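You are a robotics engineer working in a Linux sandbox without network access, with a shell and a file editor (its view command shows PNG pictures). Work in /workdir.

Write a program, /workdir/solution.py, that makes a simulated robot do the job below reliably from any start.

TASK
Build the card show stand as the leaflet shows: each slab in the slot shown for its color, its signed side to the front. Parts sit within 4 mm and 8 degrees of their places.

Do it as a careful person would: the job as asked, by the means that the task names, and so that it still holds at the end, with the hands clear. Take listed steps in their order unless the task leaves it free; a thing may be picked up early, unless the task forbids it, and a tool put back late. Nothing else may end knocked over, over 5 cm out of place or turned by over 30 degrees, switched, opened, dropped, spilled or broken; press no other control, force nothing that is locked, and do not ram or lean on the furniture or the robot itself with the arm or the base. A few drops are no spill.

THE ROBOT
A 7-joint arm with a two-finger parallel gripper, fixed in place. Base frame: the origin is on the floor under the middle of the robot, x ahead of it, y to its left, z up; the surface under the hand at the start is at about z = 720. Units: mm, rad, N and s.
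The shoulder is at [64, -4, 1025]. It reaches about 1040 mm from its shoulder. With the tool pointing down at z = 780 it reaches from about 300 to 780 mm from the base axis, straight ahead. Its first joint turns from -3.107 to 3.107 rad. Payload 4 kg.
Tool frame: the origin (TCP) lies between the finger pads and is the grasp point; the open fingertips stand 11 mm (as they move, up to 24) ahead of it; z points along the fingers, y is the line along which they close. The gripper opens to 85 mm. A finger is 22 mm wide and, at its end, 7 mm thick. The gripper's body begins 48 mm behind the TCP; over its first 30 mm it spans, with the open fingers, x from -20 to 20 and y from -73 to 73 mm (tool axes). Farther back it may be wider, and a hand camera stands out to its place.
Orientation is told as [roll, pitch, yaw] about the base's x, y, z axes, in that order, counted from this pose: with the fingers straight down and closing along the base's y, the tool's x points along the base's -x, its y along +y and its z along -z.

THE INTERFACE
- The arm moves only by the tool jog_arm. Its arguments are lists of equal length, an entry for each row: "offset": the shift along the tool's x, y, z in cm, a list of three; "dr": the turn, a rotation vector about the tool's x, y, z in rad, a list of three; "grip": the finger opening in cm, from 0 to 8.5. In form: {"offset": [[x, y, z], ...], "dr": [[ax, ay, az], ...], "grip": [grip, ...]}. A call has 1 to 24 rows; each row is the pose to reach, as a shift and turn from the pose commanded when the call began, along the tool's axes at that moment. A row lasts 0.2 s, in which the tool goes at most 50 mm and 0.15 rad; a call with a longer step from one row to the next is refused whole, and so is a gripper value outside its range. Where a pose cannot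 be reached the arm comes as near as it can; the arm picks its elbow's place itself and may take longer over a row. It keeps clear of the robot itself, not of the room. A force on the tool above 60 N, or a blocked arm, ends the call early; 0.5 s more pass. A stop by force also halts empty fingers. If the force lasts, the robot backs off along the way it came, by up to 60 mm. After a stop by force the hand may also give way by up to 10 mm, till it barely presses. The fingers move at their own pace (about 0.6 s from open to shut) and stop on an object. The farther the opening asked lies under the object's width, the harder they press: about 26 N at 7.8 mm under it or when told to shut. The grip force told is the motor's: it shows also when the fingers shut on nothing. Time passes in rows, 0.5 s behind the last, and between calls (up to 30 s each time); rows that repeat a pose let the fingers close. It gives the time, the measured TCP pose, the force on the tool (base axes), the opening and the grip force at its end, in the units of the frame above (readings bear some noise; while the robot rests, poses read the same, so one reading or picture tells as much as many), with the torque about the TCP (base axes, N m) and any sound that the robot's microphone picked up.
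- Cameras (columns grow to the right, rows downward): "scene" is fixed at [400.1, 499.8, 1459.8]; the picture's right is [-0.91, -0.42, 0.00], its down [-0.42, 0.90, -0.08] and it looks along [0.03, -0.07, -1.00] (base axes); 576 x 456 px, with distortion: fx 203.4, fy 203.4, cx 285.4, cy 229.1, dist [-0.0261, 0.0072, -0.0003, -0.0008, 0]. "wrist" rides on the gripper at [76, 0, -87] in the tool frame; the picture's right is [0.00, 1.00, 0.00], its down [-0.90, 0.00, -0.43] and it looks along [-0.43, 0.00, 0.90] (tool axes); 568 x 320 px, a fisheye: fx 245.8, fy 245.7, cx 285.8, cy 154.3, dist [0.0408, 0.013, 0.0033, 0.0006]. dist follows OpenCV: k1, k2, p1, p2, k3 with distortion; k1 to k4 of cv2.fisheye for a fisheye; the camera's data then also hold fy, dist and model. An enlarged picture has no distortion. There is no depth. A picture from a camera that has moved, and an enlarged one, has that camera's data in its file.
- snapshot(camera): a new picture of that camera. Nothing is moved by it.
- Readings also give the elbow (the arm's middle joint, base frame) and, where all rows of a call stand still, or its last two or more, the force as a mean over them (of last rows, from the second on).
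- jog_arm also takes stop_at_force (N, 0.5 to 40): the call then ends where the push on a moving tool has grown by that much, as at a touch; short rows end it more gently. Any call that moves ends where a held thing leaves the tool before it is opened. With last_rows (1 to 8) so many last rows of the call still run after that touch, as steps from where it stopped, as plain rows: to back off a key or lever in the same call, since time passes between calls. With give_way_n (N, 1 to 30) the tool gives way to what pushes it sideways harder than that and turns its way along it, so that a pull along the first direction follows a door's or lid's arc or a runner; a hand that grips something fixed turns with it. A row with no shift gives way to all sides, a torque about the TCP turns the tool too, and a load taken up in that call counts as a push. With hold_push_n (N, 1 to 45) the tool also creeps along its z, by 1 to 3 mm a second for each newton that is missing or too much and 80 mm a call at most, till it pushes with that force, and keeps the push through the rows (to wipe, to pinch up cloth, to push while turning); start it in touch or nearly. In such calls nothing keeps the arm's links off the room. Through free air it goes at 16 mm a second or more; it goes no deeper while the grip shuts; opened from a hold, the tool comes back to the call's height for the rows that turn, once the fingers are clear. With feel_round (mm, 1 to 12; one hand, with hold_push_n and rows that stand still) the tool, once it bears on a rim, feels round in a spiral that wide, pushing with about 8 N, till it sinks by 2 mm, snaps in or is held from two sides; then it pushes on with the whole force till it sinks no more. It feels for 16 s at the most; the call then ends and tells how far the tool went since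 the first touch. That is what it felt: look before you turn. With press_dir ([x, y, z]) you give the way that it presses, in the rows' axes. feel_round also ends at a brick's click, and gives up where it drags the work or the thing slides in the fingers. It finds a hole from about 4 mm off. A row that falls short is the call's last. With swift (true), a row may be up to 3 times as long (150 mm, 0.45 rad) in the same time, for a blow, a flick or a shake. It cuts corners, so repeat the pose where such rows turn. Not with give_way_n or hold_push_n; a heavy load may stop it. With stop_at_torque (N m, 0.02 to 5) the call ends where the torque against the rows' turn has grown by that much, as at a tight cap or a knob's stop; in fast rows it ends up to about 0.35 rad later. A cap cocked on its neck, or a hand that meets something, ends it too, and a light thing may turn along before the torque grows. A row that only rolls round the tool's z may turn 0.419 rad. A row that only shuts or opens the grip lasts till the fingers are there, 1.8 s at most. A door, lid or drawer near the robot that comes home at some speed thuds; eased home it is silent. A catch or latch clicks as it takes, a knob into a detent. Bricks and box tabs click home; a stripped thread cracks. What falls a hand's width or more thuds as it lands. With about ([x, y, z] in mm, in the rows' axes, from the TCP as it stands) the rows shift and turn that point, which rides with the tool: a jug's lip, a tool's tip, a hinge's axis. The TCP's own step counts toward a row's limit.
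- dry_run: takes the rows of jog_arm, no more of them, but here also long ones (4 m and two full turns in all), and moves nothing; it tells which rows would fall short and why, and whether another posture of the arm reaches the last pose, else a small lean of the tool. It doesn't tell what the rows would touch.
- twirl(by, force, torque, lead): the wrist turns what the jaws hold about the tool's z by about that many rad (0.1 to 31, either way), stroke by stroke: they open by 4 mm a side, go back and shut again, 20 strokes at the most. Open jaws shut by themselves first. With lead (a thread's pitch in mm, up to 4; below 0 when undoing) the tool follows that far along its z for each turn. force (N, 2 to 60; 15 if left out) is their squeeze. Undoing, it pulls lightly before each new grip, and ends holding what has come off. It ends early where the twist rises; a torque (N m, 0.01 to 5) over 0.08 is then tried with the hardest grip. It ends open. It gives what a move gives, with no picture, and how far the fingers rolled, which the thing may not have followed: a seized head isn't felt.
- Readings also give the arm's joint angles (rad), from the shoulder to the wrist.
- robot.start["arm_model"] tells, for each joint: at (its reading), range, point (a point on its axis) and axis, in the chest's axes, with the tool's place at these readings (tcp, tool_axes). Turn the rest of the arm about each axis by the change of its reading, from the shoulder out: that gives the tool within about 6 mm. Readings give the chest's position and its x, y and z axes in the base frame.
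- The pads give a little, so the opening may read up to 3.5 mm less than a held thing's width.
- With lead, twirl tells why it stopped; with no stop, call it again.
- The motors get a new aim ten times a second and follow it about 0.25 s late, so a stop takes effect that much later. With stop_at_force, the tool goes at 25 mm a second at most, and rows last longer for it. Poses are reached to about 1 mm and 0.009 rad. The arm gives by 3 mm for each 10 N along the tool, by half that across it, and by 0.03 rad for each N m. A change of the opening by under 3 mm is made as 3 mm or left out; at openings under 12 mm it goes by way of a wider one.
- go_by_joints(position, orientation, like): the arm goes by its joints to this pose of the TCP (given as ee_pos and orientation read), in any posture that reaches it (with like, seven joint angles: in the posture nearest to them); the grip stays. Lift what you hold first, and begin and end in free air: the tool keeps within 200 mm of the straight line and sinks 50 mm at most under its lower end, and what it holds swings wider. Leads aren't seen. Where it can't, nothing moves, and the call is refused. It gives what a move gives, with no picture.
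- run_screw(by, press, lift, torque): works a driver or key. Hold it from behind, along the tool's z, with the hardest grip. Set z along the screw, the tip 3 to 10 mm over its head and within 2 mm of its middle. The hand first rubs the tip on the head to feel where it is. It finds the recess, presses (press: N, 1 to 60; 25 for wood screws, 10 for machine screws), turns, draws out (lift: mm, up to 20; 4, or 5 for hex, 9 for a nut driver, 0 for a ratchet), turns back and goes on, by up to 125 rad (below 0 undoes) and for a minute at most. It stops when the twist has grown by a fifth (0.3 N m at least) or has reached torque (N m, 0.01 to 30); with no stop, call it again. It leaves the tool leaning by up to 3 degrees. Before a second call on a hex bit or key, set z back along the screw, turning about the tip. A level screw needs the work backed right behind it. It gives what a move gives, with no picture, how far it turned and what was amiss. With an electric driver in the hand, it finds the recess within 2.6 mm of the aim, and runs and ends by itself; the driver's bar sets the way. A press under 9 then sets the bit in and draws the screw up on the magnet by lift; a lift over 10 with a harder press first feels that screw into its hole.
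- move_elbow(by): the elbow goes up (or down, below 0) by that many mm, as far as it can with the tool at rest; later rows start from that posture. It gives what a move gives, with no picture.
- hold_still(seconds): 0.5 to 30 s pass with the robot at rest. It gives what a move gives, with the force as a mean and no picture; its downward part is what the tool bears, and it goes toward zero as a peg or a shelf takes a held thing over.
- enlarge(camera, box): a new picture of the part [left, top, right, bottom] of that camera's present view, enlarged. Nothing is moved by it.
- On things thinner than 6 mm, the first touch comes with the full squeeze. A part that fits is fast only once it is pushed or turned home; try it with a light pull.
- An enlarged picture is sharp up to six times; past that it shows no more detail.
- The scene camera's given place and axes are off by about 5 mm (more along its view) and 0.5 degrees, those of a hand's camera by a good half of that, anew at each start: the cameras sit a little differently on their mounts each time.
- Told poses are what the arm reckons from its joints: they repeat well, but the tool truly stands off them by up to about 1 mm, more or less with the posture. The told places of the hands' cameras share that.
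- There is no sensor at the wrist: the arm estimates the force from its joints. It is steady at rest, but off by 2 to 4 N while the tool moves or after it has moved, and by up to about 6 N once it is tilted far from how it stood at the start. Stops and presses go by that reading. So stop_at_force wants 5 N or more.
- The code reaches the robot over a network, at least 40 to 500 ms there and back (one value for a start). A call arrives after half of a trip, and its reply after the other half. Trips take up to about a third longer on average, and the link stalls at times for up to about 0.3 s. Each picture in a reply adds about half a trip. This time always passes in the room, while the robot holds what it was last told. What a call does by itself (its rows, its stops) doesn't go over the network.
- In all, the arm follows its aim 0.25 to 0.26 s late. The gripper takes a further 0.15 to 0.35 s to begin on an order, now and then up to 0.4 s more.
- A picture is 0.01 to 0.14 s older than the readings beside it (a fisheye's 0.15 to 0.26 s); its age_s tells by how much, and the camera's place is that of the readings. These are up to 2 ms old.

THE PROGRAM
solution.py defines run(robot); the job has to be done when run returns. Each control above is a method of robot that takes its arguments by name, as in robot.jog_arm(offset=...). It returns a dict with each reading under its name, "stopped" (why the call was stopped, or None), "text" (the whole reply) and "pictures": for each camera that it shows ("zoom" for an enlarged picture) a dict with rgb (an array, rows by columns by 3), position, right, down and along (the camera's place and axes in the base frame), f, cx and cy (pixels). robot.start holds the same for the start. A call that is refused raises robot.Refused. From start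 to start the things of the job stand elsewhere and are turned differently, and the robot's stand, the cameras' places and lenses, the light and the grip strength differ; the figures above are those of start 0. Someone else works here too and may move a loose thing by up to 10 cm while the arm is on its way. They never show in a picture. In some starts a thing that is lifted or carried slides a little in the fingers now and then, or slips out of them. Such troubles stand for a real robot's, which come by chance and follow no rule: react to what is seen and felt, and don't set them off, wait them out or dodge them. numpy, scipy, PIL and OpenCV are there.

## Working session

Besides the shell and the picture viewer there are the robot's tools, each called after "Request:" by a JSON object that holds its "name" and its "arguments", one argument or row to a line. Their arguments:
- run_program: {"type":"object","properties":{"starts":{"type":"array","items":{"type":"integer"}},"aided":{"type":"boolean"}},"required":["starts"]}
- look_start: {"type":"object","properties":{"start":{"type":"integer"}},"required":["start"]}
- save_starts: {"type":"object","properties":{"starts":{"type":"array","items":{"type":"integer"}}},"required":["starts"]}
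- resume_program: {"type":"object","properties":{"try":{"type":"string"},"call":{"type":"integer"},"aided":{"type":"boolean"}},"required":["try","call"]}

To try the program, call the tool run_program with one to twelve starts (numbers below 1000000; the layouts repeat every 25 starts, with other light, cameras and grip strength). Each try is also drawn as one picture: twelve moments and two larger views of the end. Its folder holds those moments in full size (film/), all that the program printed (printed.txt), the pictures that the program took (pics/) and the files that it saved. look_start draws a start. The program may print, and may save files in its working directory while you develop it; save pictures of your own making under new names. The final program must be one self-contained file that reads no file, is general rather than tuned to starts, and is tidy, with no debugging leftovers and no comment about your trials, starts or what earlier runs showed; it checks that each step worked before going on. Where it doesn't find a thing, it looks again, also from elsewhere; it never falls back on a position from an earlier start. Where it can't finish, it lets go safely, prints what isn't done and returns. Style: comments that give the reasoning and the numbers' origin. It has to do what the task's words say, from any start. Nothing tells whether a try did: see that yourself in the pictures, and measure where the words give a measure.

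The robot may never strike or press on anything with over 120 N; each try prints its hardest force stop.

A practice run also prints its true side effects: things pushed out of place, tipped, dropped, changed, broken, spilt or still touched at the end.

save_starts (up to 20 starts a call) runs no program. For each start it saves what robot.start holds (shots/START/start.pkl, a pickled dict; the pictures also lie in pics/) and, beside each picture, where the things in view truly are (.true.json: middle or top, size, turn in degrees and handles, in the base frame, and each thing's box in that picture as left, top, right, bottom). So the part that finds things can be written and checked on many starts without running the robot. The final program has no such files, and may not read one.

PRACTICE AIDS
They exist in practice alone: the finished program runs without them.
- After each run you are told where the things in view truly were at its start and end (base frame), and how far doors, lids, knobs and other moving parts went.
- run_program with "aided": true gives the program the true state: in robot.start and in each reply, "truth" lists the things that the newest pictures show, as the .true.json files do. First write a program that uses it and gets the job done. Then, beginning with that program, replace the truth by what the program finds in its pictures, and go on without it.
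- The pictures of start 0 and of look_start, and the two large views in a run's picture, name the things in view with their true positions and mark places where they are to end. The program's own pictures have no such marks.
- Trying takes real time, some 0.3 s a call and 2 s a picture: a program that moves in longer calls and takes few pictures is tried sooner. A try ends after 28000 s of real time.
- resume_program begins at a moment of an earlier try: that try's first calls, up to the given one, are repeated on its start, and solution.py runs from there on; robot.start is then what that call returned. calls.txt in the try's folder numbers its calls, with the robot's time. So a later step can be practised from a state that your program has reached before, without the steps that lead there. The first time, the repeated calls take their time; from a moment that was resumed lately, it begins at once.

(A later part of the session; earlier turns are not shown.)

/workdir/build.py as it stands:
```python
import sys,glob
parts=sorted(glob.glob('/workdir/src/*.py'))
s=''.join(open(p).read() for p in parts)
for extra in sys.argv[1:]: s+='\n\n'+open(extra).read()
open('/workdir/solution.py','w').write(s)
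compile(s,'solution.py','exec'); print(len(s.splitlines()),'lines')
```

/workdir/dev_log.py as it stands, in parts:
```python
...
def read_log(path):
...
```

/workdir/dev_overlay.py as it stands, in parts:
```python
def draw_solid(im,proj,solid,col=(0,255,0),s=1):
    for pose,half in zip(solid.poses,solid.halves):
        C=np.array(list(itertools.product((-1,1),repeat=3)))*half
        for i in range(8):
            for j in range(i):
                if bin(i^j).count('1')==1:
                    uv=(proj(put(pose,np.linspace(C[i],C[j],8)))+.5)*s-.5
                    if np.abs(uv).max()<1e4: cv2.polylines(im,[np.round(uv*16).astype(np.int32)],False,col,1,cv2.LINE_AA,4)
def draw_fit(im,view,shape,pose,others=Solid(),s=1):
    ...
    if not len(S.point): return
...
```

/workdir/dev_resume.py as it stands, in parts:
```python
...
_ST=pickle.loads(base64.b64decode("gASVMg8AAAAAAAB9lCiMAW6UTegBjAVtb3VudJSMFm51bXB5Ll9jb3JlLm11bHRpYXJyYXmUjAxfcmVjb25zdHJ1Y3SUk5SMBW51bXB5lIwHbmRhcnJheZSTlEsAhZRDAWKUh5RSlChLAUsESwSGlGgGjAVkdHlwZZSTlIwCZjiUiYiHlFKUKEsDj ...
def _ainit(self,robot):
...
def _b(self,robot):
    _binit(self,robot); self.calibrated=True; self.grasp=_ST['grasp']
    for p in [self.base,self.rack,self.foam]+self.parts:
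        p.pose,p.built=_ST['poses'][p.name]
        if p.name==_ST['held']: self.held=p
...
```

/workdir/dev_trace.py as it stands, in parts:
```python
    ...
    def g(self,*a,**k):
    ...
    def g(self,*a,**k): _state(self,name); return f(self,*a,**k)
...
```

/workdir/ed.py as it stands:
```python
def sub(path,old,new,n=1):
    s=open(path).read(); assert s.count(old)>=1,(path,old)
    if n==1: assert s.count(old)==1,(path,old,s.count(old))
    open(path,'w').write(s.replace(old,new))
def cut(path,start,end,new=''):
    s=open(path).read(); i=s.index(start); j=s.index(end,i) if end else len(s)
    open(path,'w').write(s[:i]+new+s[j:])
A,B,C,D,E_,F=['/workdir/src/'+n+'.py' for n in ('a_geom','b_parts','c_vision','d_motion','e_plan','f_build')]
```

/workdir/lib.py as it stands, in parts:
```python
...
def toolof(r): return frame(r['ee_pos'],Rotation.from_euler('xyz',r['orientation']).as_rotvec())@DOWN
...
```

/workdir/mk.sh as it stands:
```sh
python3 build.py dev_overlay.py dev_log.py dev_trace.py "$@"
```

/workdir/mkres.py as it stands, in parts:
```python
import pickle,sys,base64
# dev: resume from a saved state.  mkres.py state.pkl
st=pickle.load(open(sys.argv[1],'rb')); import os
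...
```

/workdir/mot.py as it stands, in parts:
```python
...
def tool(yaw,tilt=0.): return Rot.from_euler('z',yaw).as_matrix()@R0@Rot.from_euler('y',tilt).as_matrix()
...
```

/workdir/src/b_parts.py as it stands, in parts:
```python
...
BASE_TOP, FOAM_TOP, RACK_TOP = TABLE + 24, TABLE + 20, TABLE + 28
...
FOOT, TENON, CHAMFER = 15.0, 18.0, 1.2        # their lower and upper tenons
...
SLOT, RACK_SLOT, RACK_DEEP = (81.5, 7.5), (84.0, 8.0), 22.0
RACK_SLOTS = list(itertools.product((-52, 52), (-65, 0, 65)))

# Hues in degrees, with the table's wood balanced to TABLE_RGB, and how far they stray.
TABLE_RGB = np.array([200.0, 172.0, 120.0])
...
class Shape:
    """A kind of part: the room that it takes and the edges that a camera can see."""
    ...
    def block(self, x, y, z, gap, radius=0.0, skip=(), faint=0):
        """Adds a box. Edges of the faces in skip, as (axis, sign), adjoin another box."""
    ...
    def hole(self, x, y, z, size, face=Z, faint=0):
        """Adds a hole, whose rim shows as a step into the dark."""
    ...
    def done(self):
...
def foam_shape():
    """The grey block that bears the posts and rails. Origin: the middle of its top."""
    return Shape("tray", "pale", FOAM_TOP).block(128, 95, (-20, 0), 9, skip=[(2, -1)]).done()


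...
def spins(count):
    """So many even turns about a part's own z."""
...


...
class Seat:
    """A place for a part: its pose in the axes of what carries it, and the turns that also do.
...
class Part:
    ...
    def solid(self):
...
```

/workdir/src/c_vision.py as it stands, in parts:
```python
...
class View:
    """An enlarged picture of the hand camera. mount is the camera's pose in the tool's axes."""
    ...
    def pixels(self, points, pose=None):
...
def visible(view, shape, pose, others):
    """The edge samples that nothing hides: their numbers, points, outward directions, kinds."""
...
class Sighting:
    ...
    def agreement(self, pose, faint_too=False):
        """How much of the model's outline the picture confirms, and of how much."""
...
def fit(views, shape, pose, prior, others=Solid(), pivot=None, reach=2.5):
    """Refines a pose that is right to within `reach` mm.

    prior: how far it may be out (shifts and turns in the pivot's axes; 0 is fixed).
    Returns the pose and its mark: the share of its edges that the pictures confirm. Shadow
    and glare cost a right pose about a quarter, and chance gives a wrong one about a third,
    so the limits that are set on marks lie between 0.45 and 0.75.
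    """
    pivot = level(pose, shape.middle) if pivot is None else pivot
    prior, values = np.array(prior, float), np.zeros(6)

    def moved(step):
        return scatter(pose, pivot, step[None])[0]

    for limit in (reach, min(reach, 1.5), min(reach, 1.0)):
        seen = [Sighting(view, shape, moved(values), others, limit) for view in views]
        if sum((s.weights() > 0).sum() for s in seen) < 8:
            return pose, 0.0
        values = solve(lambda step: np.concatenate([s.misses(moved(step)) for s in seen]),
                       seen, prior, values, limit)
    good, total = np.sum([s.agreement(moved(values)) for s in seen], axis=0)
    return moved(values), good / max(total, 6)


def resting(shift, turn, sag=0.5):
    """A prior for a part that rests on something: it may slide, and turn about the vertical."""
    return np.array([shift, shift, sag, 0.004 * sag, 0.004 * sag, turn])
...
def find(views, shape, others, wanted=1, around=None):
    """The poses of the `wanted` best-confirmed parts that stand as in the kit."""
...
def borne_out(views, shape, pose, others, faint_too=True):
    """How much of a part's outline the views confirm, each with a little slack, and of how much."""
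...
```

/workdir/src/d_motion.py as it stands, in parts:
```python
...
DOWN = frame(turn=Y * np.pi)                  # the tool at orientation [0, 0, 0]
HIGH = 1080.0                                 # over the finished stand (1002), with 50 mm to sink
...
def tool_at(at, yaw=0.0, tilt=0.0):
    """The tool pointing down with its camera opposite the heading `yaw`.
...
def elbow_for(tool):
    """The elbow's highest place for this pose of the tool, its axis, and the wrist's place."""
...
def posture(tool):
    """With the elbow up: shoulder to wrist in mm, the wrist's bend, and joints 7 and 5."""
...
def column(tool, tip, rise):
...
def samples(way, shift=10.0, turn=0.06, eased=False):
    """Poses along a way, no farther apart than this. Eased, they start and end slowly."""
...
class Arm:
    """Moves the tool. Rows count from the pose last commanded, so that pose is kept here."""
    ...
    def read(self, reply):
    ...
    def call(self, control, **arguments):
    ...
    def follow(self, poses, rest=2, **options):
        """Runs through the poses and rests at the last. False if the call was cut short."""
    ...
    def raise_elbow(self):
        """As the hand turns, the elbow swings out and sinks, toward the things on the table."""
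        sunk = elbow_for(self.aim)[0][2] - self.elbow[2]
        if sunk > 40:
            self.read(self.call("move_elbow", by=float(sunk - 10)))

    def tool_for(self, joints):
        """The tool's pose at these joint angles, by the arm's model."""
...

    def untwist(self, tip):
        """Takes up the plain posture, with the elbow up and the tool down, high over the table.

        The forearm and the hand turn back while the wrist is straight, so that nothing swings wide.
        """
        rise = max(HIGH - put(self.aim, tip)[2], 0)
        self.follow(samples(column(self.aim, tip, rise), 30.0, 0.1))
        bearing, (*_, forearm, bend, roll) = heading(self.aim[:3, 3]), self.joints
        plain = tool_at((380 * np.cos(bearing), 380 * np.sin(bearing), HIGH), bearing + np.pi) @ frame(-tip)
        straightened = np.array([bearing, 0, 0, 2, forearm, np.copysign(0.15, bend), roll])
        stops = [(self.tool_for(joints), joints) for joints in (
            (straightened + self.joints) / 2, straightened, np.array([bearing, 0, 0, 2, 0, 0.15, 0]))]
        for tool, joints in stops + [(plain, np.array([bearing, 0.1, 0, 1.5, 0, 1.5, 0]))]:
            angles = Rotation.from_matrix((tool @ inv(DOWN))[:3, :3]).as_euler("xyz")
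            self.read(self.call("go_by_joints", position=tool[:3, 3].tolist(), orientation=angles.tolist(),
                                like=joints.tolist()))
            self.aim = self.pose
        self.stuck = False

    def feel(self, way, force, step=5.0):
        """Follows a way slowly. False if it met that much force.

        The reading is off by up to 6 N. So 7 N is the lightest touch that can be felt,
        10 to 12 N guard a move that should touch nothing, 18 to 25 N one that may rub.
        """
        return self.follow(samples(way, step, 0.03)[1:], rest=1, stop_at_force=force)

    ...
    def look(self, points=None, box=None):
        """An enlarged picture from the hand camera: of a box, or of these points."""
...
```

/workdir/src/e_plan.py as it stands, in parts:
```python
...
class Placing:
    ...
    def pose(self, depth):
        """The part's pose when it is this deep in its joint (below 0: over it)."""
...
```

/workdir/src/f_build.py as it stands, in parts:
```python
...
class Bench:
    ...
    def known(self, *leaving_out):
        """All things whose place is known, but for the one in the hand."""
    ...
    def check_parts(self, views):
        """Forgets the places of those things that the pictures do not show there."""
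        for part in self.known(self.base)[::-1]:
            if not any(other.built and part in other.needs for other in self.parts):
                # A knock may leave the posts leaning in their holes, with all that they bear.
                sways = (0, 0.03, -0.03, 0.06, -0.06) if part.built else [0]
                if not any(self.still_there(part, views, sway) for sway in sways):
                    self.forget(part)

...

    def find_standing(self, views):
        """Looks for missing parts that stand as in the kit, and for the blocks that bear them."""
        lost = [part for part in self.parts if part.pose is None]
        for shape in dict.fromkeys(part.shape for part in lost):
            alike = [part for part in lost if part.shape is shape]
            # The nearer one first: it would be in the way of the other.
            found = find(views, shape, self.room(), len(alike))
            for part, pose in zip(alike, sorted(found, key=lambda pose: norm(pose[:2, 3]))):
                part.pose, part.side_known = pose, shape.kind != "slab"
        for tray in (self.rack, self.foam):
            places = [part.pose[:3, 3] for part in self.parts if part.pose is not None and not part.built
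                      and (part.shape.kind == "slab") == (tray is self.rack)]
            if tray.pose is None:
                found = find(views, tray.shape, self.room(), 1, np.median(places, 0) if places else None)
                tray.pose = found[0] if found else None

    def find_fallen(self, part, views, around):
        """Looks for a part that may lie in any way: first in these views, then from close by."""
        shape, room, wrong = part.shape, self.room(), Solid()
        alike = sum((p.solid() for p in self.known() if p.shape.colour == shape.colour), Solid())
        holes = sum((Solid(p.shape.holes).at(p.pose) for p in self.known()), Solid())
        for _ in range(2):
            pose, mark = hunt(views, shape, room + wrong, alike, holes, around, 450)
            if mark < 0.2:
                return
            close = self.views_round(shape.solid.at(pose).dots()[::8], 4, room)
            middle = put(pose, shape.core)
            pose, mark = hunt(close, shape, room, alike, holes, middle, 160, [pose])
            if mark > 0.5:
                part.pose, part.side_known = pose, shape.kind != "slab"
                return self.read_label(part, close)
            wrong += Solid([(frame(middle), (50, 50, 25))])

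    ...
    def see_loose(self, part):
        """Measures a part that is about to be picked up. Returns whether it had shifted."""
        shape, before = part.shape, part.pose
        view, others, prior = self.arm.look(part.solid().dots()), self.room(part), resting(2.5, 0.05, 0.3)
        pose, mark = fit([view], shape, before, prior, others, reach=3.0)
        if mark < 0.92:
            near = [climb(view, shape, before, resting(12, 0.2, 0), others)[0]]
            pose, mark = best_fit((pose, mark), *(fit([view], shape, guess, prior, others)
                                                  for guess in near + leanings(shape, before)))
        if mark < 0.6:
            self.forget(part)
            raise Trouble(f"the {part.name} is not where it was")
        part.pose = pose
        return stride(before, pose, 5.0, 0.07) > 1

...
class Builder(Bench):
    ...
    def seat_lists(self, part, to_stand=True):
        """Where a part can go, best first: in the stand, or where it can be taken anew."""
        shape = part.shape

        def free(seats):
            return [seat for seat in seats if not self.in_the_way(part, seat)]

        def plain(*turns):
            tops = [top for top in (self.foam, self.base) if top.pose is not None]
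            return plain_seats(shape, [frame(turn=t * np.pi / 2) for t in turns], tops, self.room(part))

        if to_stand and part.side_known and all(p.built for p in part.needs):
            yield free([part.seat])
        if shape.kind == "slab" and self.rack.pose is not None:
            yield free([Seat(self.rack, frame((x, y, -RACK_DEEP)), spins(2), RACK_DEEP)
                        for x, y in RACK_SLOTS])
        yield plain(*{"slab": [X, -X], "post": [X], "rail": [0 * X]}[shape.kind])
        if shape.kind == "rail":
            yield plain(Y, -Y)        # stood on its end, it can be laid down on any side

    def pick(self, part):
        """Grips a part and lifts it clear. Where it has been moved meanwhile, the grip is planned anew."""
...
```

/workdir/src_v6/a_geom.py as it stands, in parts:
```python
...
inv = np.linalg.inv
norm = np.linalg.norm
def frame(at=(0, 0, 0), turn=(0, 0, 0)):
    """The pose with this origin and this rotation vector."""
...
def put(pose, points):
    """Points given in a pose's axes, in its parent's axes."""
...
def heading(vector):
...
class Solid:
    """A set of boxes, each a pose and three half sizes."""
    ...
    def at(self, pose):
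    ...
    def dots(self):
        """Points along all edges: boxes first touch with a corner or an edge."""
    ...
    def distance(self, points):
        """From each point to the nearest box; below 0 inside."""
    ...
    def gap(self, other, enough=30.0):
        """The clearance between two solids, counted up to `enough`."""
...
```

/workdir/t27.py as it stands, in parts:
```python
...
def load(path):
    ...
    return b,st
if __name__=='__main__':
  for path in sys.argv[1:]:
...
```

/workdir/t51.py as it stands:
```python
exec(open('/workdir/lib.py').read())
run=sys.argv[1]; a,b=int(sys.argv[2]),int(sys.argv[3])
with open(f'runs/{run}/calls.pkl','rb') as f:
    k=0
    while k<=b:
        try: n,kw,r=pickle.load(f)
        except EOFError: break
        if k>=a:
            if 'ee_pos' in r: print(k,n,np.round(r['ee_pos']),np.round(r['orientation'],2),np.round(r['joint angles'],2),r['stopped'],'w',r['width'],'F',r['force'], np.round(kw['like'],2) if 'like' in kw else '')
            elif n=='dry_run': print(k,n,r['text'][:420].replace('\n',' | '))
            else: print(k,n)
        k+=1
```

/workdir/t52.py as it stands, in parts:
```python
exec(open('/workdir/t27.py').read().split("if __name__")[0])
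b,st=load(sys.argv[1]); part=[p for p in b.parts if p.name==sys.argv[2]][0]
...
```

```bash
cd /workdir; cat > t53.py <<'EOF'
exec(open('/workdir/t27.py').read().split("if __name__")[0])
from scipy.optimize import minimize
# foam holes: measure in the close views of 135
run='runs/027_start135'
b,st=load(run+'/state_285_pick.pkl')
L=read_log(run+'/calls.pkl'); V=[]
for k,(n,kw,r) in enumerate(L):
    if 'ee_pos' in r: last=r
    if 269<k<=285 and 'zoom' in r['pictures']: V.append(View(r['pictures']['zoom'],st['mount'],toolof(last),last['width'],st['gain']))
foam=b.foam.pose; print(foam)
ims=[]
for v in V:
    xs,ys=np.meshgrid(np.arange(-135,135,0.2),np.arange(-100,100,0.2))
    px=v.pixels(put(foam,np.stack([xs,ys,0*xs],-1))).astype(np.float32)
    im=cv2.remap(v.rgb,px[...,0],px[...,1],cv2.INTER_LINEAR); g=im.mean(2)
    dark=((g<0.62*np.median(g[g>40]))&(g>0)).astype(np.uint8)
    n,lab,stats,cen=cv2.connectedComponentsWithStats(dark)
    for s,c in zip(stats[1:],cen[1:]):
        if 50<s[2]<90 and 50<s[3]<90: print('hole',np.round(c*0.2-[135,100],1),s[2:4]*0.2)
    print()
for f in sorted(glob.glob('runs/026*/state_*pick.pkl')):
    b,st=load(f)
    if any(p.built for p in b.parts): continue
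    print(f[5:22],[np.round(put(inv(b.foam.pose),p.pose[:3,3]),1).tolist() for p in b.parts if p.shape.kind=='post'])
EOF
python3 t53.py
```

```text
[[ -0.67  -0.74  -0.   202.55]
 [  0.74  -0.67  -0.   569.94]
 [  0.    -0.     1.   740.12]
 [  0.     0.     0.     1.  ]]
hole [-90.1 -65.9] [14.2 14. ]

hole [-90.  -65.4] [14.  13.8]

hole [ -4.9 -88.5] [10.2 16.2]
hole [-89.9 -65.9] [14.2 14.2]

hole [-90.6 -65.5] [14.2 14.2]

026_start100/stat [[-90.0, -66.3, 0.2], [90.0, -66.2, -0.0], [-30.0, -66.1, 0.0], [30.0, -66.0, 0.1]]
026_start101/stat [[-90.1, -66.4, 0.7], [89.6, -65.9, 0.5], [-30.3, -66.7, 0.6], [30.1, -66.8, 0.3]]
026_start102/stat [[-90.1, -66.0, 0.2], [89.7, -65.9, 1.0], [-30.2, -65.9, -0.1], [29.9, -65.5, 0.6]]
026_start103/stat [[-90.0, -66.2, 0.0], [90.1, -66.1, 0.6], [-30.0, -65.9, 0.1], [29.9, -65.9, 0.2]]
026_start104/stat [[-89.8, -66.2, 0.3], [90.3, -66.1, 0.6], [-29.5, -66.1, 0.3], [30.3, -66.2, 0.0]]
026_start105/stat [[-90.1, -65.8, 0.1], [90.0, -65.6, 0.7], [-30.3, -65.6, 0.5], [29.7, -65.8, 0.3]]
026_start106/stat [[-90.1, -66.1, 0.2], [90.0, -65.8, 0.8], [-29.9, -65.9, -0.2], [30.0, -66.0, 0.2]]
026_start107/stat [[-90.6, -65.7, 0.1], [89.5, -65.8, 0.6], [-30.3, -65.5, 0.0], [29.4, -65.4, 0.3]]
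026_start108/stat [[-90.0, -66.0, -0.2], [90.1, -66.1, 0.4], [-30.1, -65.7, -0.0], [29.9, -65.7, -0.1]]
026_start109/stat [[-89.8, -66.0, 0.4], [90.4, -66.5, -0.1], [-29.9, -66.0, -0.4], [30.1, -65.9, -0.6]]
026_start110/stat [[-90.2, -65.8, -0.2], [89.9, -66.0, 0.3], [-31.6, -67.4, 0.2], [29.9, -65.9, -0.0]]
026_start111/stat [[-90.0, -65.7, 0.2], [90.0, -66.1, 0.4], [-30.4, -65.6, -0.1], [29.5, -65.8, 0.3]]
```

```bash
cd /workdir; python3 - <<'EOF'
exec(open('ed.py').read())
sub(B,'''RACK_SLOTS = list(itertools.product((-52, 52), (-65, 0, 65)))
''','''RACK_SLOTS = list(itertools.product((-52, 52), (-65, 0, 65)))
FOAM_HOLES = [(x, -66) for x in (-90, -30, 30, 90)]
''')
sub(B,'''    return Shape("tray", "pale", FOAM_TOP).block(128, 95, (-20, 0), 9, skip=[(2, -1)]).done()
''','''    shape = Shape("tray", "pale", FOAM_TOP).block(128, 95, (-20, 0), 9, skip=[(2, -1)])
    for x, y in FOAM_HOLES:
        shape.hole(x, y, 0, (14, 14), faint=1)
    return shape.done()
''')
cut(F,'    def find_standing(self, views):','    def find_fallen(','''    def find_standing(self, views):
        """Looks for missing parts that stand as in the kit, and for the blocks that bear them."""
        lost = [part for part in self.parts if part.pose is None]
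        stand = sum((part.solid() for part in self.known() if part.built), Solid())
        for shape in dict.fromkeys(part.shape for part in lost):
            alike = [part for part in lost if part.shape is shape]
            # What would reach into the stand does not stand at the kit's height.
            found = [pose for pose in find(views, shape, self.room(), len(alike))
                     if shape.solid.at(pose).gap(stand) > -2]
            # The nearer one first: it would be in the way of the other.
            for part, pose in zip(alike, sorted(found, key=lambda pose: norm(pose[:2, 3]))):
                part.pose, part.side_known = pose, shape.kind != "slab"
        for tray in (self.rack, self.foam):
            if tray.pose is None:
                self.find_tray(tray, views)

    def find_tray(self, tray, views):
        shape, room = tray.shape, self.room()
        feet = np.reshape([part.pose[:3, 3] for part in self.parts if part in self.known() and not part.built
                           and (part.shape.kind == "slab") == (tray is self.rack)], (-1, 3))

        def holes_match(pose):
            """The foam's holes are on one side. They show, or else parts stand in them."""
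            filled = Solid(shape.holes).at(pose).distance(feet) < 0
            return borne_out(views, shape, pose, room)[0] + 10 * filled.sum()

        for pose in find(views, shape, room, 1, np.median(feet, axis=0) if len(feet) else None):
            tray.pose = max((pose @ spin for spin in spins(2)), key=holes_match)

''')
sub(F,'''        view, others, prior = self.arm.look(part.solid().dots()), self.room(part), resting(2.5, 0.05, 0.3)
''','''        view, others, prior = self.arm.look(part.solid().dots()), self.room(part), resting(2.5, 0.05, 0.3)
        if np.sum(~shape.faint[visible(view, shape, before, others)[0]]) < 20:
            return False          # the palm hides a lying slab's cap: the last measure has to do
''')
sub(C,'''    good, total = np.sum([s.agreement(moved(values)) for s in seen], axis=0)
    return moved(values), good / max(total, 6)
''','''    good, total = np.sum([s.agreement(moved(values)) for s in seen], axis=0)
    if total < 6 and shape.kind == "slab":
        # With its cap hidden, the card's fainter edges have to tell.
        good, total = np.sum([s.agreement(moved(values), True) for s in seen], axis=0)
    return moved(values), good / max(total, 6)
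''')
sub(F,'''        yield plain(*{"slab": [X, -X]''','''        if shape.kind == "post" and self.foam.pose is not None:
            yield free([Seat(self.foam, frame((x, y, 0)), spins(4), FOOT) for x, y in FOAM_HOLES])
        yield plain(*{"slab": [X, -X]''')
sub('mkres.py',"self.grasp=_ST['grasp']","self.grasp=_ST['grasp']; self.last_hold=self.arm.pose")
EOF
python3 mkres.py runs/027_start129/state_693_carry.pkl 2>&1; ls runs/027_start129/state_69*; cat > dev_x.py <<'EOF'
def run(robot):
    arm=Arm.__new__(Arm); _ainit(arm,robot)
    j=np.array(arm.joints); print(j)
    def go(joints,tag):
        joints=np.array(joints,float); tool=arm.tool_for(joints)
        angles=Rotation.from_matrix((tool@inv(DOWN))[:3,:3]).as_euler("xyz")
        try:
            arm.read(robot.go_by_joints(position=tool[:3,3].tolist(),orientation=angles.tolist(),like=joints.tolist()))
            print(tag,'ok',np.round(joints,2),'->',np.round(arm.joints,2),np.round(arm.pose[:3,3])); return True
        except robot.Refused as e: print(tag,'refused',np.round(joints,2),np.round(tool[:3,3]),e); return False
    b=0.31
    go([b,0,0,2,0,0.15,0],'orig') or go([b,0,0,2,0,-0.15,0],'neg') or go([b,0,0,2,-1.24,-0.15,1.3],'half')
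    go([b,0,0,2,0,-0.15,0],'neg2')
    go([b,0,0,2,0,0.15,0],'orig2')
    go([b,0.1,0,1.5,0,1.5,0],'plain')
EOF
python3 build.py dev_log.py dev_resume.py dev_x.py
```

```text
runs/027_start129/state_693_carry.pkl
runs/027_start129/state_698_carry.pkl
2535 lines
```

Request:
{"name": "resume_program", "arguments": {
  "try": "027_start129",
  "call": 696,
  "aided": true
}}

```text
start 129: the program ran to its end; ended at 1382 s after 6 calls; force stops 0; side effects: riser slab blue is still touched; picture: runs/028_start129/film.png
truly, at the start (base frame, mm): display base middle [515.0, 371.0, 732.0], turned 78.0 degrees; short post middle [347.0, 655.0, 766.0], turned -40.0 degrees; short post middle [301.0, 693.0, 766.0], turned -40.0 degrees; slotted rail middle [239.0, 572.0, 751.0], turned -40.0 degrees; tall post middle [393.0, 616.0, 799.0], turned -40.0 degrees; tall post middle [255.0, 731.0, 799.0], turned -40.0 degrees; slotted rail middle [282.0, 624.0, 751.0], turned -40.0 degrees; autograph slab middle [779.0, 87.0, 794.0], turned -41.0 degrees; autograph slab middle [743.0, 205.0, 794.0], turned 139.0 degrees; autograph slab middle [736.0, 38.0, 794.0], turned 139.0 degrees; autograph slab middle [821.0, 136.0, 794.0], turned -41.0 degrees; autograph slab middle [657.0, 107.0, 794.0], turned -41.0 degrees; autograph slab middle [700.0, 156.0, 794.0], turned -41.0 degrees; sorting block middle [739.0, 121.0, 734.0], turned -41.0 degrees
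truly, at the end (base frame, mm): display base middle [515.0, 371.0, 732.0], turned 78.0 degrees; short post middle [494.0, 270.0, 770.0], turned -12.0 degrees; slotted rail middle [458.0, 383.0, 870.0], turned -102.0 degrees; tall post middle [437.0, 282.0, 803.0], turned -12.0 degrees; tall post middle [480.0, 483.0, 803.0], turned -12.0 degrees; slotted rail middle [515.0, 371.0, 805.0], turned -102.0 degrees; autograph slab middle [779.0, 87.0, 794.0], turned -41.0 degrees; autograph slab middle [743.0, 205.0, 794.0], turned 139.0 degrees; autograph slab middle [506.0, 328.0, 869.0], turned 78.0 degrees; autograph slab middle [410.0, 114.0, 1108.0], turned 108.0 degrees; autograph slab middle [449.0, 340.0, 934.0], turned 78.0 degrees; autograph slab middle [467.0, 426.0, 934.0], turned 78.0 degrees
[ 0.06  0.01 -0.25  1.99 -2.48 -0.15  2.6 ]
orig refused [0.31 0.   0.   2.   0.   0.15 0.  ] [ 579.  167. 1145.] it found no way there; nothing moved
neg ok [ 0.31  0.    0.    2.    0.   -0.15  0.  ] -> [ 0.05  0.01 -0.26  1.99 -0.01 -0.15  0.01] [ 615.  180. 1229.]
neg2 ok [ 0.31  0.    0.    2.    0.   -0.15  0.  ] -> [ 0.05  0.01 -0.26  1.99 -0.01 -0.15  0.01] [ 615.  180. 1229.]
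orig2 ok [0.31 0.   0.   2.   0.   0.15 0.  ] -> [ 0.05  0.01 -0.26  1.99 -0.02  0.16  0.02] [ 578.  167. 1146.]
plain ok [0.31 0.1  0.   1.5  0.   1.5  0.  ] -> [ 0.22  0.1  -0.11  1.5   0.01  1.5  -0.02] [ 411.  114. 1125.]
```

```bash
cd /workdir; python3 - <<'EOF'
exec(open('ed.py').read())
cut(D,'    def untwist(self, tip):','    def feel(','''    def by_joints(self, joints, tool=None, halvings=3):
        """Takes up a posture. Where the robot finds no way there, it goes in two halves."""
        tool = self.tool_for(joints) if tool is None else tool
        angles = Rotation.from_matrix((tool @ inv(DOWN))[:3, :3]).as_euler("xyz")
        try:
            self.read(self.call("go_by_joints", position=tool[:3, 3].tolist(), orientation=angles.tolist(),
                                like=[float(angle) for angle in joints]))
        except Trouble:
            if not halvings:
                raise
            self.by_joints(np.add(joints, self.joints) / 2, None, halvings - 1)
            self.by_joints(joints, tool, halvings - 1)
        self.aim = self.pose

    def untwist(self, tip):
        """Takes up the plain posture, with the elbow up and the tool down, high over the table.

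        The forearm and the hand turn back while the wrist is straight, so that nothing swings wide.
        """
        rise = max(HIGH - put(self.aim, tip)[2], 0)
        self.follow(samples(column(self.aim, tip, rise), 30.0, 0.1))
        bearing, (*_, forearm, bend, roll) = heading(self.aim[:3, 3]), self.joints
        straightened = np.array([bearing, 0, 0, 2, forearm, np.copysign(0.15, bend), roll])
        for joints in ((straightened + self.joints) / 2, straightened, straightened * [1, 1, 1, 1, 0, 1, 0]):
            self.by_joints(joints)
        plain = tool_at((380 * np.cos(bearing), 380 * np.sin(bearing), HIGH), bearing + np.pi) @ frame(-tip)
        self.by_joints([bearing, 0.1, 0, 1.5, 0, 1.5, 0], plain)
        self.stuck = False

''')
EOF
python3 mkres.py runs/027_start129/state_693_carry.pkl; sh mk.sh dev_resume.py; ls runs/027_start134/state_2[3-6]* runs/027_start134/state_54* runs/027_start135/state_3[23]*
```

```text
2661 lines
runs/027_start134/state_236_pick.pkl
runs/027_start134/state_239_see_loose.pkl
runs/027_start134/state_245_see_loose.pkl
runs/027_start134/state_254_carry.pkl
runs/027_start134/state_257_see_joint.pkl
runs/027_start134/state_260_see_joint.pkl
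runs/027_start134/state_268_pick.pkl
runs/027_start134/state_543_pick.pkl
runs/027_start134/state_546_see_loose.pkl
runs/027_start135/state_320_pick.pkl
runs/027_start135/state_330_survey.pkl
```

Request:
{"name": "resume_program", "arguments": {
  "try": "027_start129",
  "call": 693,
  "aided": true
}}

```text
start 129: the program ran to its end; ended at 1622 s after 144 calls; force stops 0; side effects: none; picture: runs/029_start129/film.png
truly, at the start (base frame, mm): display base middle [515.0, 371.0, 732.0], turned 78.0 degrees; short post middle [347.0, 655.0, 766.0], turned -40.0 degrees; short post middle [301.0, 693.0, 766.0], turned -40.0 degrees; slotted rail middle [239.0, 572.0, 751.0], turned -40.0 degrees; tall post middle [393.0, 616.0, 799.0], turned -40.0 degrees; tall post middle [255.0, 731.0, 799.0], turned -40.0 degrees; slotted rail middle [282.0, 624.0, 751.0], turned -40.0 degrees; autograph slab middle [779.0, 87.0, 794.0], turned -41.0 degrees; autograph slab middle [743.0, 205.0, 794.0], turned 139.0 degrees; autograph slab middle [736.0, 38.0, 794.0], turned 139.0 degrees; autograph slab middle [821.0, 136.0, 794.0], turned -41.0 degrees; autograph slab middle [657.0, 107.0, 794.0], turned -41.0 degrees; autograph slab middle [700.0, 156.0, 794.0], turned -41.0 degrees; sorting block middle [739.0, 121.0, 734.0], turned -41.0 degrees
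truly, at the end (base frame, mm): display base middle [515.0, 371.0, 732.0], turned 78.0 degrees; short post middle [494.0, 270.0, 770.0], turned -12.0 degrees; short post middle [537.0, 472.0, 770.0], turned 78.0 degrees; slotted rail middle [458.0, 383.0, 870.0], turned -102.0 degrees; tall post middle [437.0, 282.0, 803.0], turned -12.0 degrees; tall post middle [480.0, 483.0, 803.0], turned -12.0 degrees; slotted rail middle [515.0, 371.0, 805.0], turned -102.0 degrees; autograph slab middle [563.0, 316.0, 797.0], turned 78.0 degrees; autograph slab middle [581.0, 401.0, 797.0], turned 78.0 degrees; autograph slab middle [506.0, 328.0, 869.0], turned 78.0 degrees; autograph slab middle [524.0, 414.0, 869.0], turned 78.0 degrees; autograph slab middle [449.0, 340.0, 934.0], turned 78.0 degrees; autograph slab middle [467.0, 426.0, 934.0], turned 78.0 degrees
 1380 #6   untwist [ 0.72  0.8   0.54  2.33 -2.54  0.64  2.47] -> [ 0.22 -0.1  -0.13  1.68 -0.02  1.57 -0.04] None
The stand is built.
 1622 #144 done, real 294 s, cpu 56 s
```

```bash
cd /workdir; python3 mkres.py runs/027_start134/state_236_pick.pkl; python3 - <<'EOF'
import re
s=open('/workdir/dev_resume.py').read()
# stop after the post, to keep the replay short
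s+='''
_np=Builder.next_part
def _n(self):
    if self.parts[4].built and self.parts[3].built: print('post in'); self.parts[:]=self.parts; return None
    return _np(self)
Builder.next_part=_n
'''
open('/workdir/dev_resume.py','w').write(s)
EOF
sh mk.sh dev_resume.py
```

```text
2667 lines
```

Request:
{"name": "resume_program", "arguments": {
  "try": "027_start134",
  "call": 236,
  "aided": true
}}

```text
start 134: the program ran to its end; ended at 597 s after 108 calls; force stops 0; side effects: none; picture: runs/030_start134/film.png
truly, at the start (base frame, mm): display base middle [439.0, 334.0, 732.0], turned -61.0 degrees; short post middle [278.0, 600.0, 766.0], turned -49.0 degrees; short post middle [239.0, 646.0, 766.0], turned -49.0 degrees; slotted rail middle [158.0, 537.0, 751.0], turned -49.0 degrees; tall post middle [317.0, 555.0, 799.0], turned -49.0 degrees; tall post middle [200.0, 691.0, 799.0], turned -49.0 degrees; slotted rail middle [209.0, 581.0, 751.0], turned -49.0 degrees; autograph slab middle [666.0, 11.0, 794.0], turned -65.0 degrees; autograph slab middle [682.0, 133.0, 794.0], turned 115.0 degrees; autograph slab middle [607.0, -16.0, 794.0], turned 115.0 degrees; autograph slab middle [725.0, 39.0, 794.0], turned -65.0 degrees; autograph slab middle [564.0, 79.0, 794.0], turned -65.0 degrees; autograph slab middle [623.0, 106.0, 794.0], turned -65.0 degrees; foam block middle [209.0, 580.0, 730.0], turned -49.0 degrees
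truly, at the end (base frame, mm): display base middle [439.0, 334.0, 732.0], turned -61.0 degrees; short post middle [388.0, 423.0, 770.0], turned -151.0 degrees; short post middle [489.0, 244.0, 770.0], turned 29.0 degrees; slotted rail middle [490.0, 362.0, 870.0], turned 119.0 degrees; tall post middle [439.0, 452.0, 803.0], turned -61.0 degrees; tall post middle [540.0, 272.0, 803.0], turned -151.0 degrees; slotted rail middle [209.0, 581.0, 751.0], turned -49.0 degrees; autograph slab middle [666.0, 11.0, 794.0], turned -65.0 degrees; autograph slab middle [682.0, 133.0, 794.0], turned 115.0 degrees; autograph slab middle [607.0, -16.0, 794.0], turned 115.0 degrees; autograph slab middle [725.0, 39.0, 794.0], turned -65.0 degrees; autograph slab middle [564.0, 79.0, 794.0], turned -65.0 degrees; autograph slab middle [623.0, 106.0, 794.0], turned -65.0 degrees; sorting block middle [644.0, 59.0, 734.0], turned -65.0 degrees
  480 #48 TROUBLE in carry move_elbow was refused (549.2938826012821 is not a number from -400 to 400) poa:0.95 w 20.1 F [-0.6, 3.2, 0.3] 
Trying again: move_elbow was refused (549.2938826012821 is not a number from -400 to 400).
  507 #56   untwist [ 1.89  1.96  2.63  2.07 -2.06  1.79  0.31] -> [ 1.18  0.17 -0.02  1.4   0.    1.57 -0.14] None
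  546 #71   untwist [ 1.24  0.81 -0.29  2.1   2.21  0.95 -2.75] -> [ 1.09  0.11 -0.14  1.57  0.02  1.47 -0.16] None
post in
Not done: middle rail, orange slab, purple slab, green slab, blue slab, red slab, yellow slab
  597 #107 done, real 197 s, cpu 17 s
```

```bash
cd /workdir; cut -c1-200 runs/030_start134/trace.txt; python3 mkres.py runs/027_start134/state_543_pick.pkl; sh mk.sh dev_resume.py
```

```text
  400 #1   plan right short post open 40 [ 0.  0. 65.] [array([ 0.,  0., 28.])] down 1.00 cpu 3
  400 #2   can_go True every row is in reach [1.43 0.66 0.13 1.45 0.49 0.98 1.56]
  409 #5 see_loose right short post [ 0.3 -0.4 -0.7] [-1  0  0] poa:0.99 cpu 0
  416 #11 see_loose right short post [ 0.1  0.  -0.3] [0 0 0] poa:0.93 cpu 0
  429 #21 pick right short post w 20.1 at [ 2.  0. 37.] tool z [1. 0. 0.] q [633.12   1.04   0.28   0.01]  cpu 3
  438 #25 see_joint held [ 0.2 -0.1  0.1] [1 0 0] stand [ 0.   0.3 -0.4] [ 0  0 -1] poa:0.92 bwa:0.97 cpu 0
  442 #27 carry to base! roll 0.00/0.00 depth 0.0 down 1.00 q [452.41   0.61  -2.31   0.  ] j [ 0.87  0.85 -1.56]  cpu 1
  442 #28 see_joint held [-0.2  0.   0.1] [0 0 0] stand [0.1 0.3 0.1] [0 0 0] poa:0.91 bwa:1.00 cpu 0
  449 #33   cut short stopped in row 5: the force on the tool changed by as much a F [-0.1  0.5  0.3] w 20.1 [ 0.3 -0.1 -5.1] [5 0 1] []
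  449 #33 insert True off [ 0.  -0.   0.3] F [-0.1  0.5  0.3] stopped in row 5: th  cpu 0
  452 #35   plan right short post open 40 [ 0.  0. 65.] [array([ 0.,  0., 28.])] down 0.83 cpu 3
  457 #38 see_loose right short post [-0.2 -0.2  0.4] [0 0 0] poa:0.96 cpu 0
  462 #41 see_loose right short post [ 0.   0.2 -0.3] [ 1 -1  0] poa:0.95 cpu 0
  468 #45 pick right short post w 20.1 at [-4.  0. 25.] tool z [ 0.83  0.   -0.56] q [356.17   0.56  -0.58  -1.45]  cpu 3
  480 #48 TROUBLE in carry move_elbow was refused (549.2938826012821 is not a number from -400 to 400) poa:0.95 w 20.1 F [-0.6, 3.2, 0.3] 
  484 #51   can_go False would fall short: row 4, 5 (row 4: the arm would meet the robot's body; short by 18.0 mm and 0.0 rad; another posture of the arm reaches the last pose) [ 1.89  1.96  2.63  2.0
  507 #56   untwist [ 1.89  1.96  2.63  2.07 -2.06  1.79  0.31] -> [ 1.18  0.17 -0.02  1.4   0.    1.57 -0.14] None
  510 #59 see_joint held [-0.1 -0.2 -0.2] [ 0 -1  0] stand [-0. -0.  0.] [0 0 0] poa:0.98 tpa:1.00 cpu 0
  516 #61 carry to foam! roll 0.00/0.00 depth 15.0 down 0.57 q [377.62   0.86   0.13  -0.81] j [-0.21  0.98 -2.87]  cpu 0
  516 #62 see_joint held [-0.1 -0.  -0. ] [0 0 0] stand [-0. -0.  0.] [0 0 0] poa:0.98 tpa:0.78 cpu 0
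  520 #64 insert True off [-0.2 -0.2  0.3] F [-0.2  2.8  0.2]   cpu 0
  523 #66   plan right short post open 40 [ 0.  0. 65.] [array([ 0.  ,  0.01, 28.  ])] down 0.96 cpu 7
  523 #66   can_go False time: 522.6
ee_pos: [299.1, 538.0, 843.6]
orientation: [-0.004, 0.967, -2.433]
force: [-1.3, 2.2, -2.2]
mean force: [-1.15, 2.02, -1.4]
torque: [-0.11, -0.16, -0.47]
widt [ 1.24  0.81 -0.29  2.1   2.21  0.95 -2.75]
  546 #71   untwist [ 1.24  0.81 -0.29  2.1   2.21  0.95 -2.75] -> [ 1.09  0.11 -0.14  1.57  0.02  1.47 -0.16] None
  553 #75 see_loose right short post [-0.7  0.2  0.2] [0 0 3] poa:1.00 cpu 0
  561 #81 see_loose right short post [0.1 0.  0. ] [1 0 0] poa:0.98 cpu 0
  574 #91 pick right short post w 20.1 at [-0. -4. 21.] tool z [-0.   -0.3  -0.96] q [660.02   1.33  -2.21   0.26]  cpu 7
  580 #95 see_joint held [-0.1 -0.  -0.1] [0 0 0] stand [ 0.1 -0.8  0.1] [ 0 -1  1] poa:1.00 bwa:0.99 cpu 0
  584 #97 carry to stand roll 0.00/0.00 depth 15.0 down 0.96 q [406.62   0.25   0.02  -0.03] j [-0.14  0.26 -0.28]  cpu 1
  584 #98 see_joint held [-0.  0.  0.] [0 0 0] stand [-0. -0.  0.] [0 0 0] poa:1.00 cpu 0
  591 #103 insert True off [ 0.   0.1 -0. ] F [-0.7 -0.7  0.5]   cpu 0
  594 #106 see_built right short post [ 0.  -0.  -0.2] [-2  1 -3] poa:1.00 cpu 0
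  597 #107 done, real 197 s, cpu 17 s
2661 lines
```

Request:
{"name": "resume_program", "arguments": {
  "try": "027_start134",
  "call": 543,
  "aided": true
}}

```text
start 134: the program ran to its end; ended at 1534 s after 377 calls; force stops 0; side effects: none; picture: runs/031_start134/film.png
truly, at the start (base frame, mm): display base middle [439.0, 334.0, 732.0], turned -61.0 degrees; short post middle [278.0, 600.0, 766.0], turned -49.0 degrees; short post middle [239.0, 646.0, 766.0], turned -49.0 degrees; slotted rail middle [158.0, 537.0, 751.0], turned -49.0 degrees; tall post middle [317.0, 555.0, 799.0], turned -49.0 degrees; tall post middle [200.0, 691.0, 799.0], turned -49.0 degrees; slotted rail middle [209.0, 581.0, 751.0], turned -49.0 degrees; autograph slab middle [666.0, 11.0, 794.0], turned -65.0 degrees; autograph slab middle [682.0, 133.0, 794.0], turned 115.0 degrees; autograph slab middle [607.0, -16.0, 794.0], turned 115.0 degrees; autograph slab middle [725.0, 39.0, 794.0], turned -65.0 degrees; autograph slab middle [564.0, 79.0, 794.0], turned -65.0 degrees; autograph slab middle [623.0, 106.0, 794.0], turned -65.0 degrees; foam block middle [209.0, 580.0, 730.0], turned -49.0 degrees
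truly, at the end (base frame, mm): display base middle [439.0, 334.0, 732.0], turned -61.0 degrees; short post middle [388.0, 423.0, 770.0], turned -151.0 degrees; short post middle [489.0, 244.0, 770.0], turned 29.0 degrees; slotted rail middle [490.0, 362.0, 870.0], turned 119.0 degrees; tall post middle [439.0, 452.0, 803.0], turned -61.0 degrees; tall post middle [540.0, 272.0, 803.0], turned -151.0 degrees; slotted rail middle [438.0, 333.0, 805.0], turned 119.0 degrees; autograph slab middle [367.0, 344.0, 797.0], turned -61.0 degrees; autograph slab middle [411.0, 267.0, 797.0], turned -61.0 degrees; autograph slab middle [417.0, 372.0, 869.0], turned -61.0 degrees; autograph slab middle [460.0, 295.0, 869.0], turned -61.0 degrees; autograph slab middle [468.0, 400.0, 934.0], turned -61.0 degrees; autograph slab middle [511.0, 325.0, 934.0], turned -61.0 degrees
  998 #82 TROUBLE in insert the right short post does not go in poa:0.75 bwa:1.00 w 20.1 F [-2.8, 1.5, -1.8] 
Trying again: the right short post does not go in.
 1130 #153   untwist [ 0.35  1.06  0.62  2.4  -2.5   1.47  2.78] -> [ 0.41 -0.03  0.23  1.62  0.01  1.55 -0.04] None
The stand is built.
 1533 #377 done, real 741 s, cpu 113 s
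```

```bash
cd /workdir; cat > t54.py <<'EOF'
exec(open('/workdir/lib.py').read())
for run in sorted(sum((glob.glob('runs/%s*'%a) for a in sys.argv[1:]),[])):
    zs=[]; nm=0
    with open(run+'/calls.pkl','rb') as f:
        k=0
        while True:
            try: n,kw,r=pickle.load(f)
            except EOFError: break
            nm+=n=='move_elbow'
            if 'elbow' in r: zs.append((r['elbow'][2],k,np.hypot(*r['elbow'][:2]),elbow_for(toolof(r))[0][2]-r['elbow'][2]))
            k+=1
    zs.sort()
    print(run[5:],'moves',nm,' '.join('z%.0f#%d r%.0f sunk%.0f |'%z for z in zs[:3]),'max sunk %.0f'%max(z[3] for z in zs))
EOF
python3 t54.py 026 027 030 031; python3 t51.py 030_start134 44 52; grep -n -B3 -A12 "does not go in" runs/031_start134/trace.txt | cut -c1-170 | head -40
```

```text
026_start100 moves 1 z1171#49 r395 sunk176 | z1228#172 r375 sunk17 | z1228#173 r375 sunk16 | max sunk 176
026_start101 moves 1 z1195#78 r405 sunk45 | z1203#91 r399 sunk20 | z1203#89 r399 sunk19 | max sunk 54
026_start102 moves 1 z1070#43 r432 sunk238 | z1219#361 r432 sunk0 | z1220#363 r432 sunk-0 | max sunk 238
026_start103 moves 1 z1196#94 r405 sunk9 | z1196#95 r405 sunk9 | z1196#92 r406 sunk9 | max sunk 99
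026_start104 moves 1 z1156#163 r426 sunk9 | z1156#164 r426 sunk9 | z1156#167 r426 sunk9 | max sunk 71
026_start105 moves 3 z1194#98 r408 sunk11 | z1195#99 r408 sunk11 | z1195#100 r408 sunk11 | max sunk 122
026_start106 moves 0 z1178#147 r414 sunk-1 | z1178#150 r415 sunk-1 | z1178#151 r415 sunk-1 | max sunk 27
026_start107 moves 2 z1108#42 r429 sunk236 | z1161#205 r422 sunk8 | z1162#206 r422 sunk8 | max sunk 236
026_start108 moves 0 z1219#97 r391 sunk1 | z1219#95 r391 sunk1 | z1220#96 r390 sunk1 | max sunk 40
026_start109 moves 0 z1201#173 r404 sunk-0 | z1201#174 r404 sunk-0 | z1202#171 r403 sunk0 | max sunk 32
026_start110 moves 2 z1178#210 r400 sunk16 | z1178#211 r400 sunk16 | z1178#212 r400 sunk15 | max sunk 42
026_start111 moves 2 z1158#71 r397 sunk245 | z1233#125 r383 sunk0 | z1234#127 r383 sunk1 | max sunk 245
027_start125 moves 3 z1080#42 r417 sunk266 | z1168#507 r433 sunk36 | z1207#557 r414 sunk1 | max sunk 266
027_start126 moves 5 z1137#194 r414 sunk3 | z1137#195 r414 sunk4 | z1139#550 r398 sunk16 | max sunk 90
027_start127 moves 4 z1093#72 r432 sunk255 | z1118#266 r423 sunk69 | z1127#279 r432 sunk15 | max sunk 255
027_start128 moves 11 z1132#894 r462 sunk10 | z1132#895 r462 sunk10 | z1135#896 r462 sunk9 | max sunk 130
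027_start129 moves 6 z1148#337 r451 sunk4 | z1148#338 r451 sunk4 | z1151#43 r421 sunk176 | max sunk 176
027_start130 moves 5 z1106#279 r470 sunk2 | z1106#280 r470 sunk2 | z1116#276 r468 sunk1 | max sunk 126
027_start131 moves 1 z1064#257 r444 sunk16 | z1064#258 r444 sunk17 | z1065#255 r443 sunk16 | max sunk 48
027_start132 moves 3 z989#492 r461 sunk177 | z1041#502 r473 sunk38 | z1043#504 r473 sunk34 | max sunk 183
027_start133 moves 6 z1093#556 r405 sunk46 | z1133#634 r461 sunk22 | z1134#633 r461 sunk21 | max sunk 122
027_start134 moves 8 z1169#723 r432 sunk223 | z1214#88 r396 sunk4 | z1214#89 r395 sunk3 | max sunk 223
027_start135 moves 4 z1198#105 r392 sunk132 | z1224#158 r393 sunk10 | z1224#159 r394 sunk10 | max sunk 132
027_start136 moves 3 z1176#71 r390 sunk226 | z1182#489 r449 sunk68 | z1182#490 r449 sunk68 | max sunk 226
030_start134 moves 0 z819#48 r357 sunk559 | z819#49 r357 sunk559 | z862#50 r376 sunk535 | max sunk 559
031_start134 moves 0 z1194#146 r443 sunk41 | z1195#143 r442 sunk40 | z1195#144 r442 sunk40 | max sunk 67
44 jog_arm [395. 297. 778.] [-0.   -0.6   1.56] [ 0.69  0.77  0.47  2.19 -1.63  0.87 -0.44] None w 20.1 F [-1.1, 2.6, -1.0] 
45 jog_arm [395. 297. 806.] [-0.   -0.6   1.56] [ 0.7   0.69  0.48  2.18 -1.53  0.86 -0.55] None w 20.1 F [0.4, 2.0, -2.7] 
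46 dry_run every row is in reach
47 jog_arm [382. 404. 912.] [-0.71  0.02  2.64] [ 1.25  0.41  0.57  2.23 -1.98  0.41  0.58] None w 20.1 F [-2.2, 1.7, -0.8] 
48 jog_arm [299. 538. 926.] [-0.    0.97 -2.44] [ 1.88  2.08  2.63  2.1  -2.13  1.78  0.25] None w 20.1 F [-0.6, 3.2, 0.3] 
49 hold_still [299. 538. 926.] [-0.    0.97 -2.44] [ 1.88  2.08  2.63  2.1  -2.13  1.78  0.25] None w 20.1 F [-0.7, 3.2, 0.5] 
50 jog_arm [298. 539. 966.] [ 0.    0.98 -2.44] [ 1.88  1.96  2.64  2.07 -2.06  1.79  0.31] None w 20.1 F [0.4, 2.5, -1.2] 
51 dry_run would fall short: row 4, 5 (row 4: the arm would meet the robot's body; short by 18.0 mm and 0.0 rad; another posture of the arm reaches the last pose)
52 jog_arm [ 298.  539. 1134.] [-0.    0.98 -2.44] [ 1.88  1.54  2.7   1.8  -1.84  1.83  0.42] None w 20.1 F [-1.5, 2.7, -0.5] 
21-  990 #74   cut short stopped in row 5: the force on the tool changed by as much a F [-1.6  0.   0.7] w 20.1 [11.8  0.5 -8.4] [ 4  6 -3] []
22-  991 #76 see_joint held [0. 0. 0.] [0 0 0] stand [ 0.1 -0.1  0.1] [0 0 0] poa:0.75 bwa:1.00 cpu 1
23-  997 #81   cut short stopped in row 5: the force on the tool changed by as much a F [-2.2  1.   1.5] w 20.1 [11.2 -0.3 -8. ] [ 3  6 -2] []
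24:  998 #82 TROUBLE in insert the right short post does not go in poa:0.75 bwa:1.00 w 20.1 F [-2.8, 1.5, -1.8] 
25- 1004 #87 see_joint held [ 4.4 -0.2  0.5] [ -3 -71  -3] stand [-0.   0.1  0. ] [ 0 -1  0] poa:0.98 bwa:0.95 cpu 1
26- 1007 #90 see_joint held [-0. -0. -0.] [-1  0  1] stand [-0.1 -0.3  0.1] [-1  1  0] poa:0.98 bwa:0.96 cpu 0
27- 1011 #92 carry to stand roll 0.00/0.00 depth 15.0 down 0.62 q [561.49   1.33   2.53  -0.79] j [-0.36  1.19  2.33]  cpu 1
28- 1011 #93 see_joint held [-0.  0.  0.] [0 0 0] stand [-0.1 -0.  -0.2] [0 0 1] poa:0.96 bwa:1.00 cpu 0
29- 1018 #98 insert True off [ 0.4 -0.1  0.4] F [-0.8 -0.1  1.3]   cpu 0
30- 1021 #101 see_built right short post [-0.   0.   0.2] [ 0 -1  3] poa:1.00 cpu 0
31- 1021 #101   plan middle rail open 50 [ 0.  0. 65.] [array([-0.01,  0.02, 28.  ])] down 1.00 cpu 17
32- 1047 #106 see_loose middle rail [-0.2 -0.7  0.1] [0 0 1] rwa:1.00 cpu 0
33- 1054 #111 see_loose middle rail [ 0.1  0.1 -0. ] [0 0 0] rwa:1.00 cpu 0
34- 1064 #118 pick middle rail w 30.1 at [ 0. -0.  7.] tool z [ 0. -0. -1.] q [605.09   1.     0.97  -0.  ]  cpu 17
35- 1073 #122 see_joint held [ 0.2 -0.1 -0. ] [ 0  0 -2] stand [ 0.3  0.6 -0.3] [ 0 -1  1] rwa:0.91 bwa:0.93 cpu 0
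36- 1078 #124 carry to stand roll 0.20/0.00 depth 5.2 down 0.98 q [458.8    0.57  -1.88   0.09] j [ 0.41  0.6  -1.5 ]  cpu 1
```

```bash
cd /workdir; python3 - <<'EOF'
exec(open('ed.py').read())
sub(D,'by=float(sunk - 10)))','by=float(min(sunk - 10, 400))))')
EOF
python3 mkres.py runs/027_start135/state_330_survey.pkl; sh mk.sh dev_resume.py
```

```text
2661 lines
```

Request:
{"name": "resume_program", "arguments": {
  "try": "027_start135",
  "call": 330,
  "aided": true
}}

```text
start 135: the program ran to its end; ended at 1347 s after 356 calls; force stops 0; side effects: none; picture: runs/032_start135/film.png
truly, at the start (base frame, mm): display base middle [437.0, 305.0, 732.0], turned -42.0 degrees; short post middle [273.0, 591.0, 766.0], turned -48.0 degrees; short post middle [233.0, 636.0, 766.0], turned -48.0 degrees; slotted rail middle [154.0, 524.0, 751.0], turned -48.0 degrees; tall post middle [313.0, 546.0, 799.0], turned -48.0 degrees; tall post middle [193.0, 680.0, 799.0], turned -48.0 degrees; slotted rail middle [204.0, 570.0, 751.0], turned -48.0 degrees; autograph slab middle [685.0, 60.0, 794.0], turned -39.0 degrees; autograph slab middle [646.0, 177.0, 794.0], turned 141.0 degrees; autograph slab middle [644.0, 10.0, 794.0], turned 141.0 degrees; autograph slab middle [726.0, 111.0, 794.0], turned -39.0 degrees; autograph slab middle [563.0, 76.0, 794.0], turned -39.0 degrees; autograph slab middle [605.0, 127.0, 794.0], turned -39.0 degrees; sorting block middle [645.0, 94.0, 734.0], turned -39.0 degrees
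truly, at the end (base frame, mm): display base middle [437.0, 305.0, 732.0], turned -42.0 degrees; short post middle [360.0, 374.0, 770.0], turned -42.0 degrees; short post middle [514.0, 237.0, 770.0], turned 138.0 degrees; slotted rail middle [476.0, 349.0, 870.0], turned 138.0 degrees; tall post middle [399.0, 417.0, 803.0], turned -42.0 degrees; tall post middle [552.0, 280.0, 803.0], turned -132.0 degrees; slotted rail middle [437.0, 305.0, 805.0], turned 138.0 degrees; autograph slab middle [365.0, 292.0, 797.0], turned -42.0 degrees; autograph slab middle [432.0, 233.0, 797.0], turned -42.0 degrees; autograph slab middle [405.0, 335.0, 869.0], turned -42.0 degrees; autograph slab middle [470.0, 276.0, 869.0], turned -42.0 degrees; autograph slab middle [444.0, 378.0, 934.0], turned -42.0 degrees; autograph slab middle [509.0, 319.0, 934.0], turned -42.0 degrees
The stand is built.
 1347 #356 done, real 853 s, cpu 125 s
```

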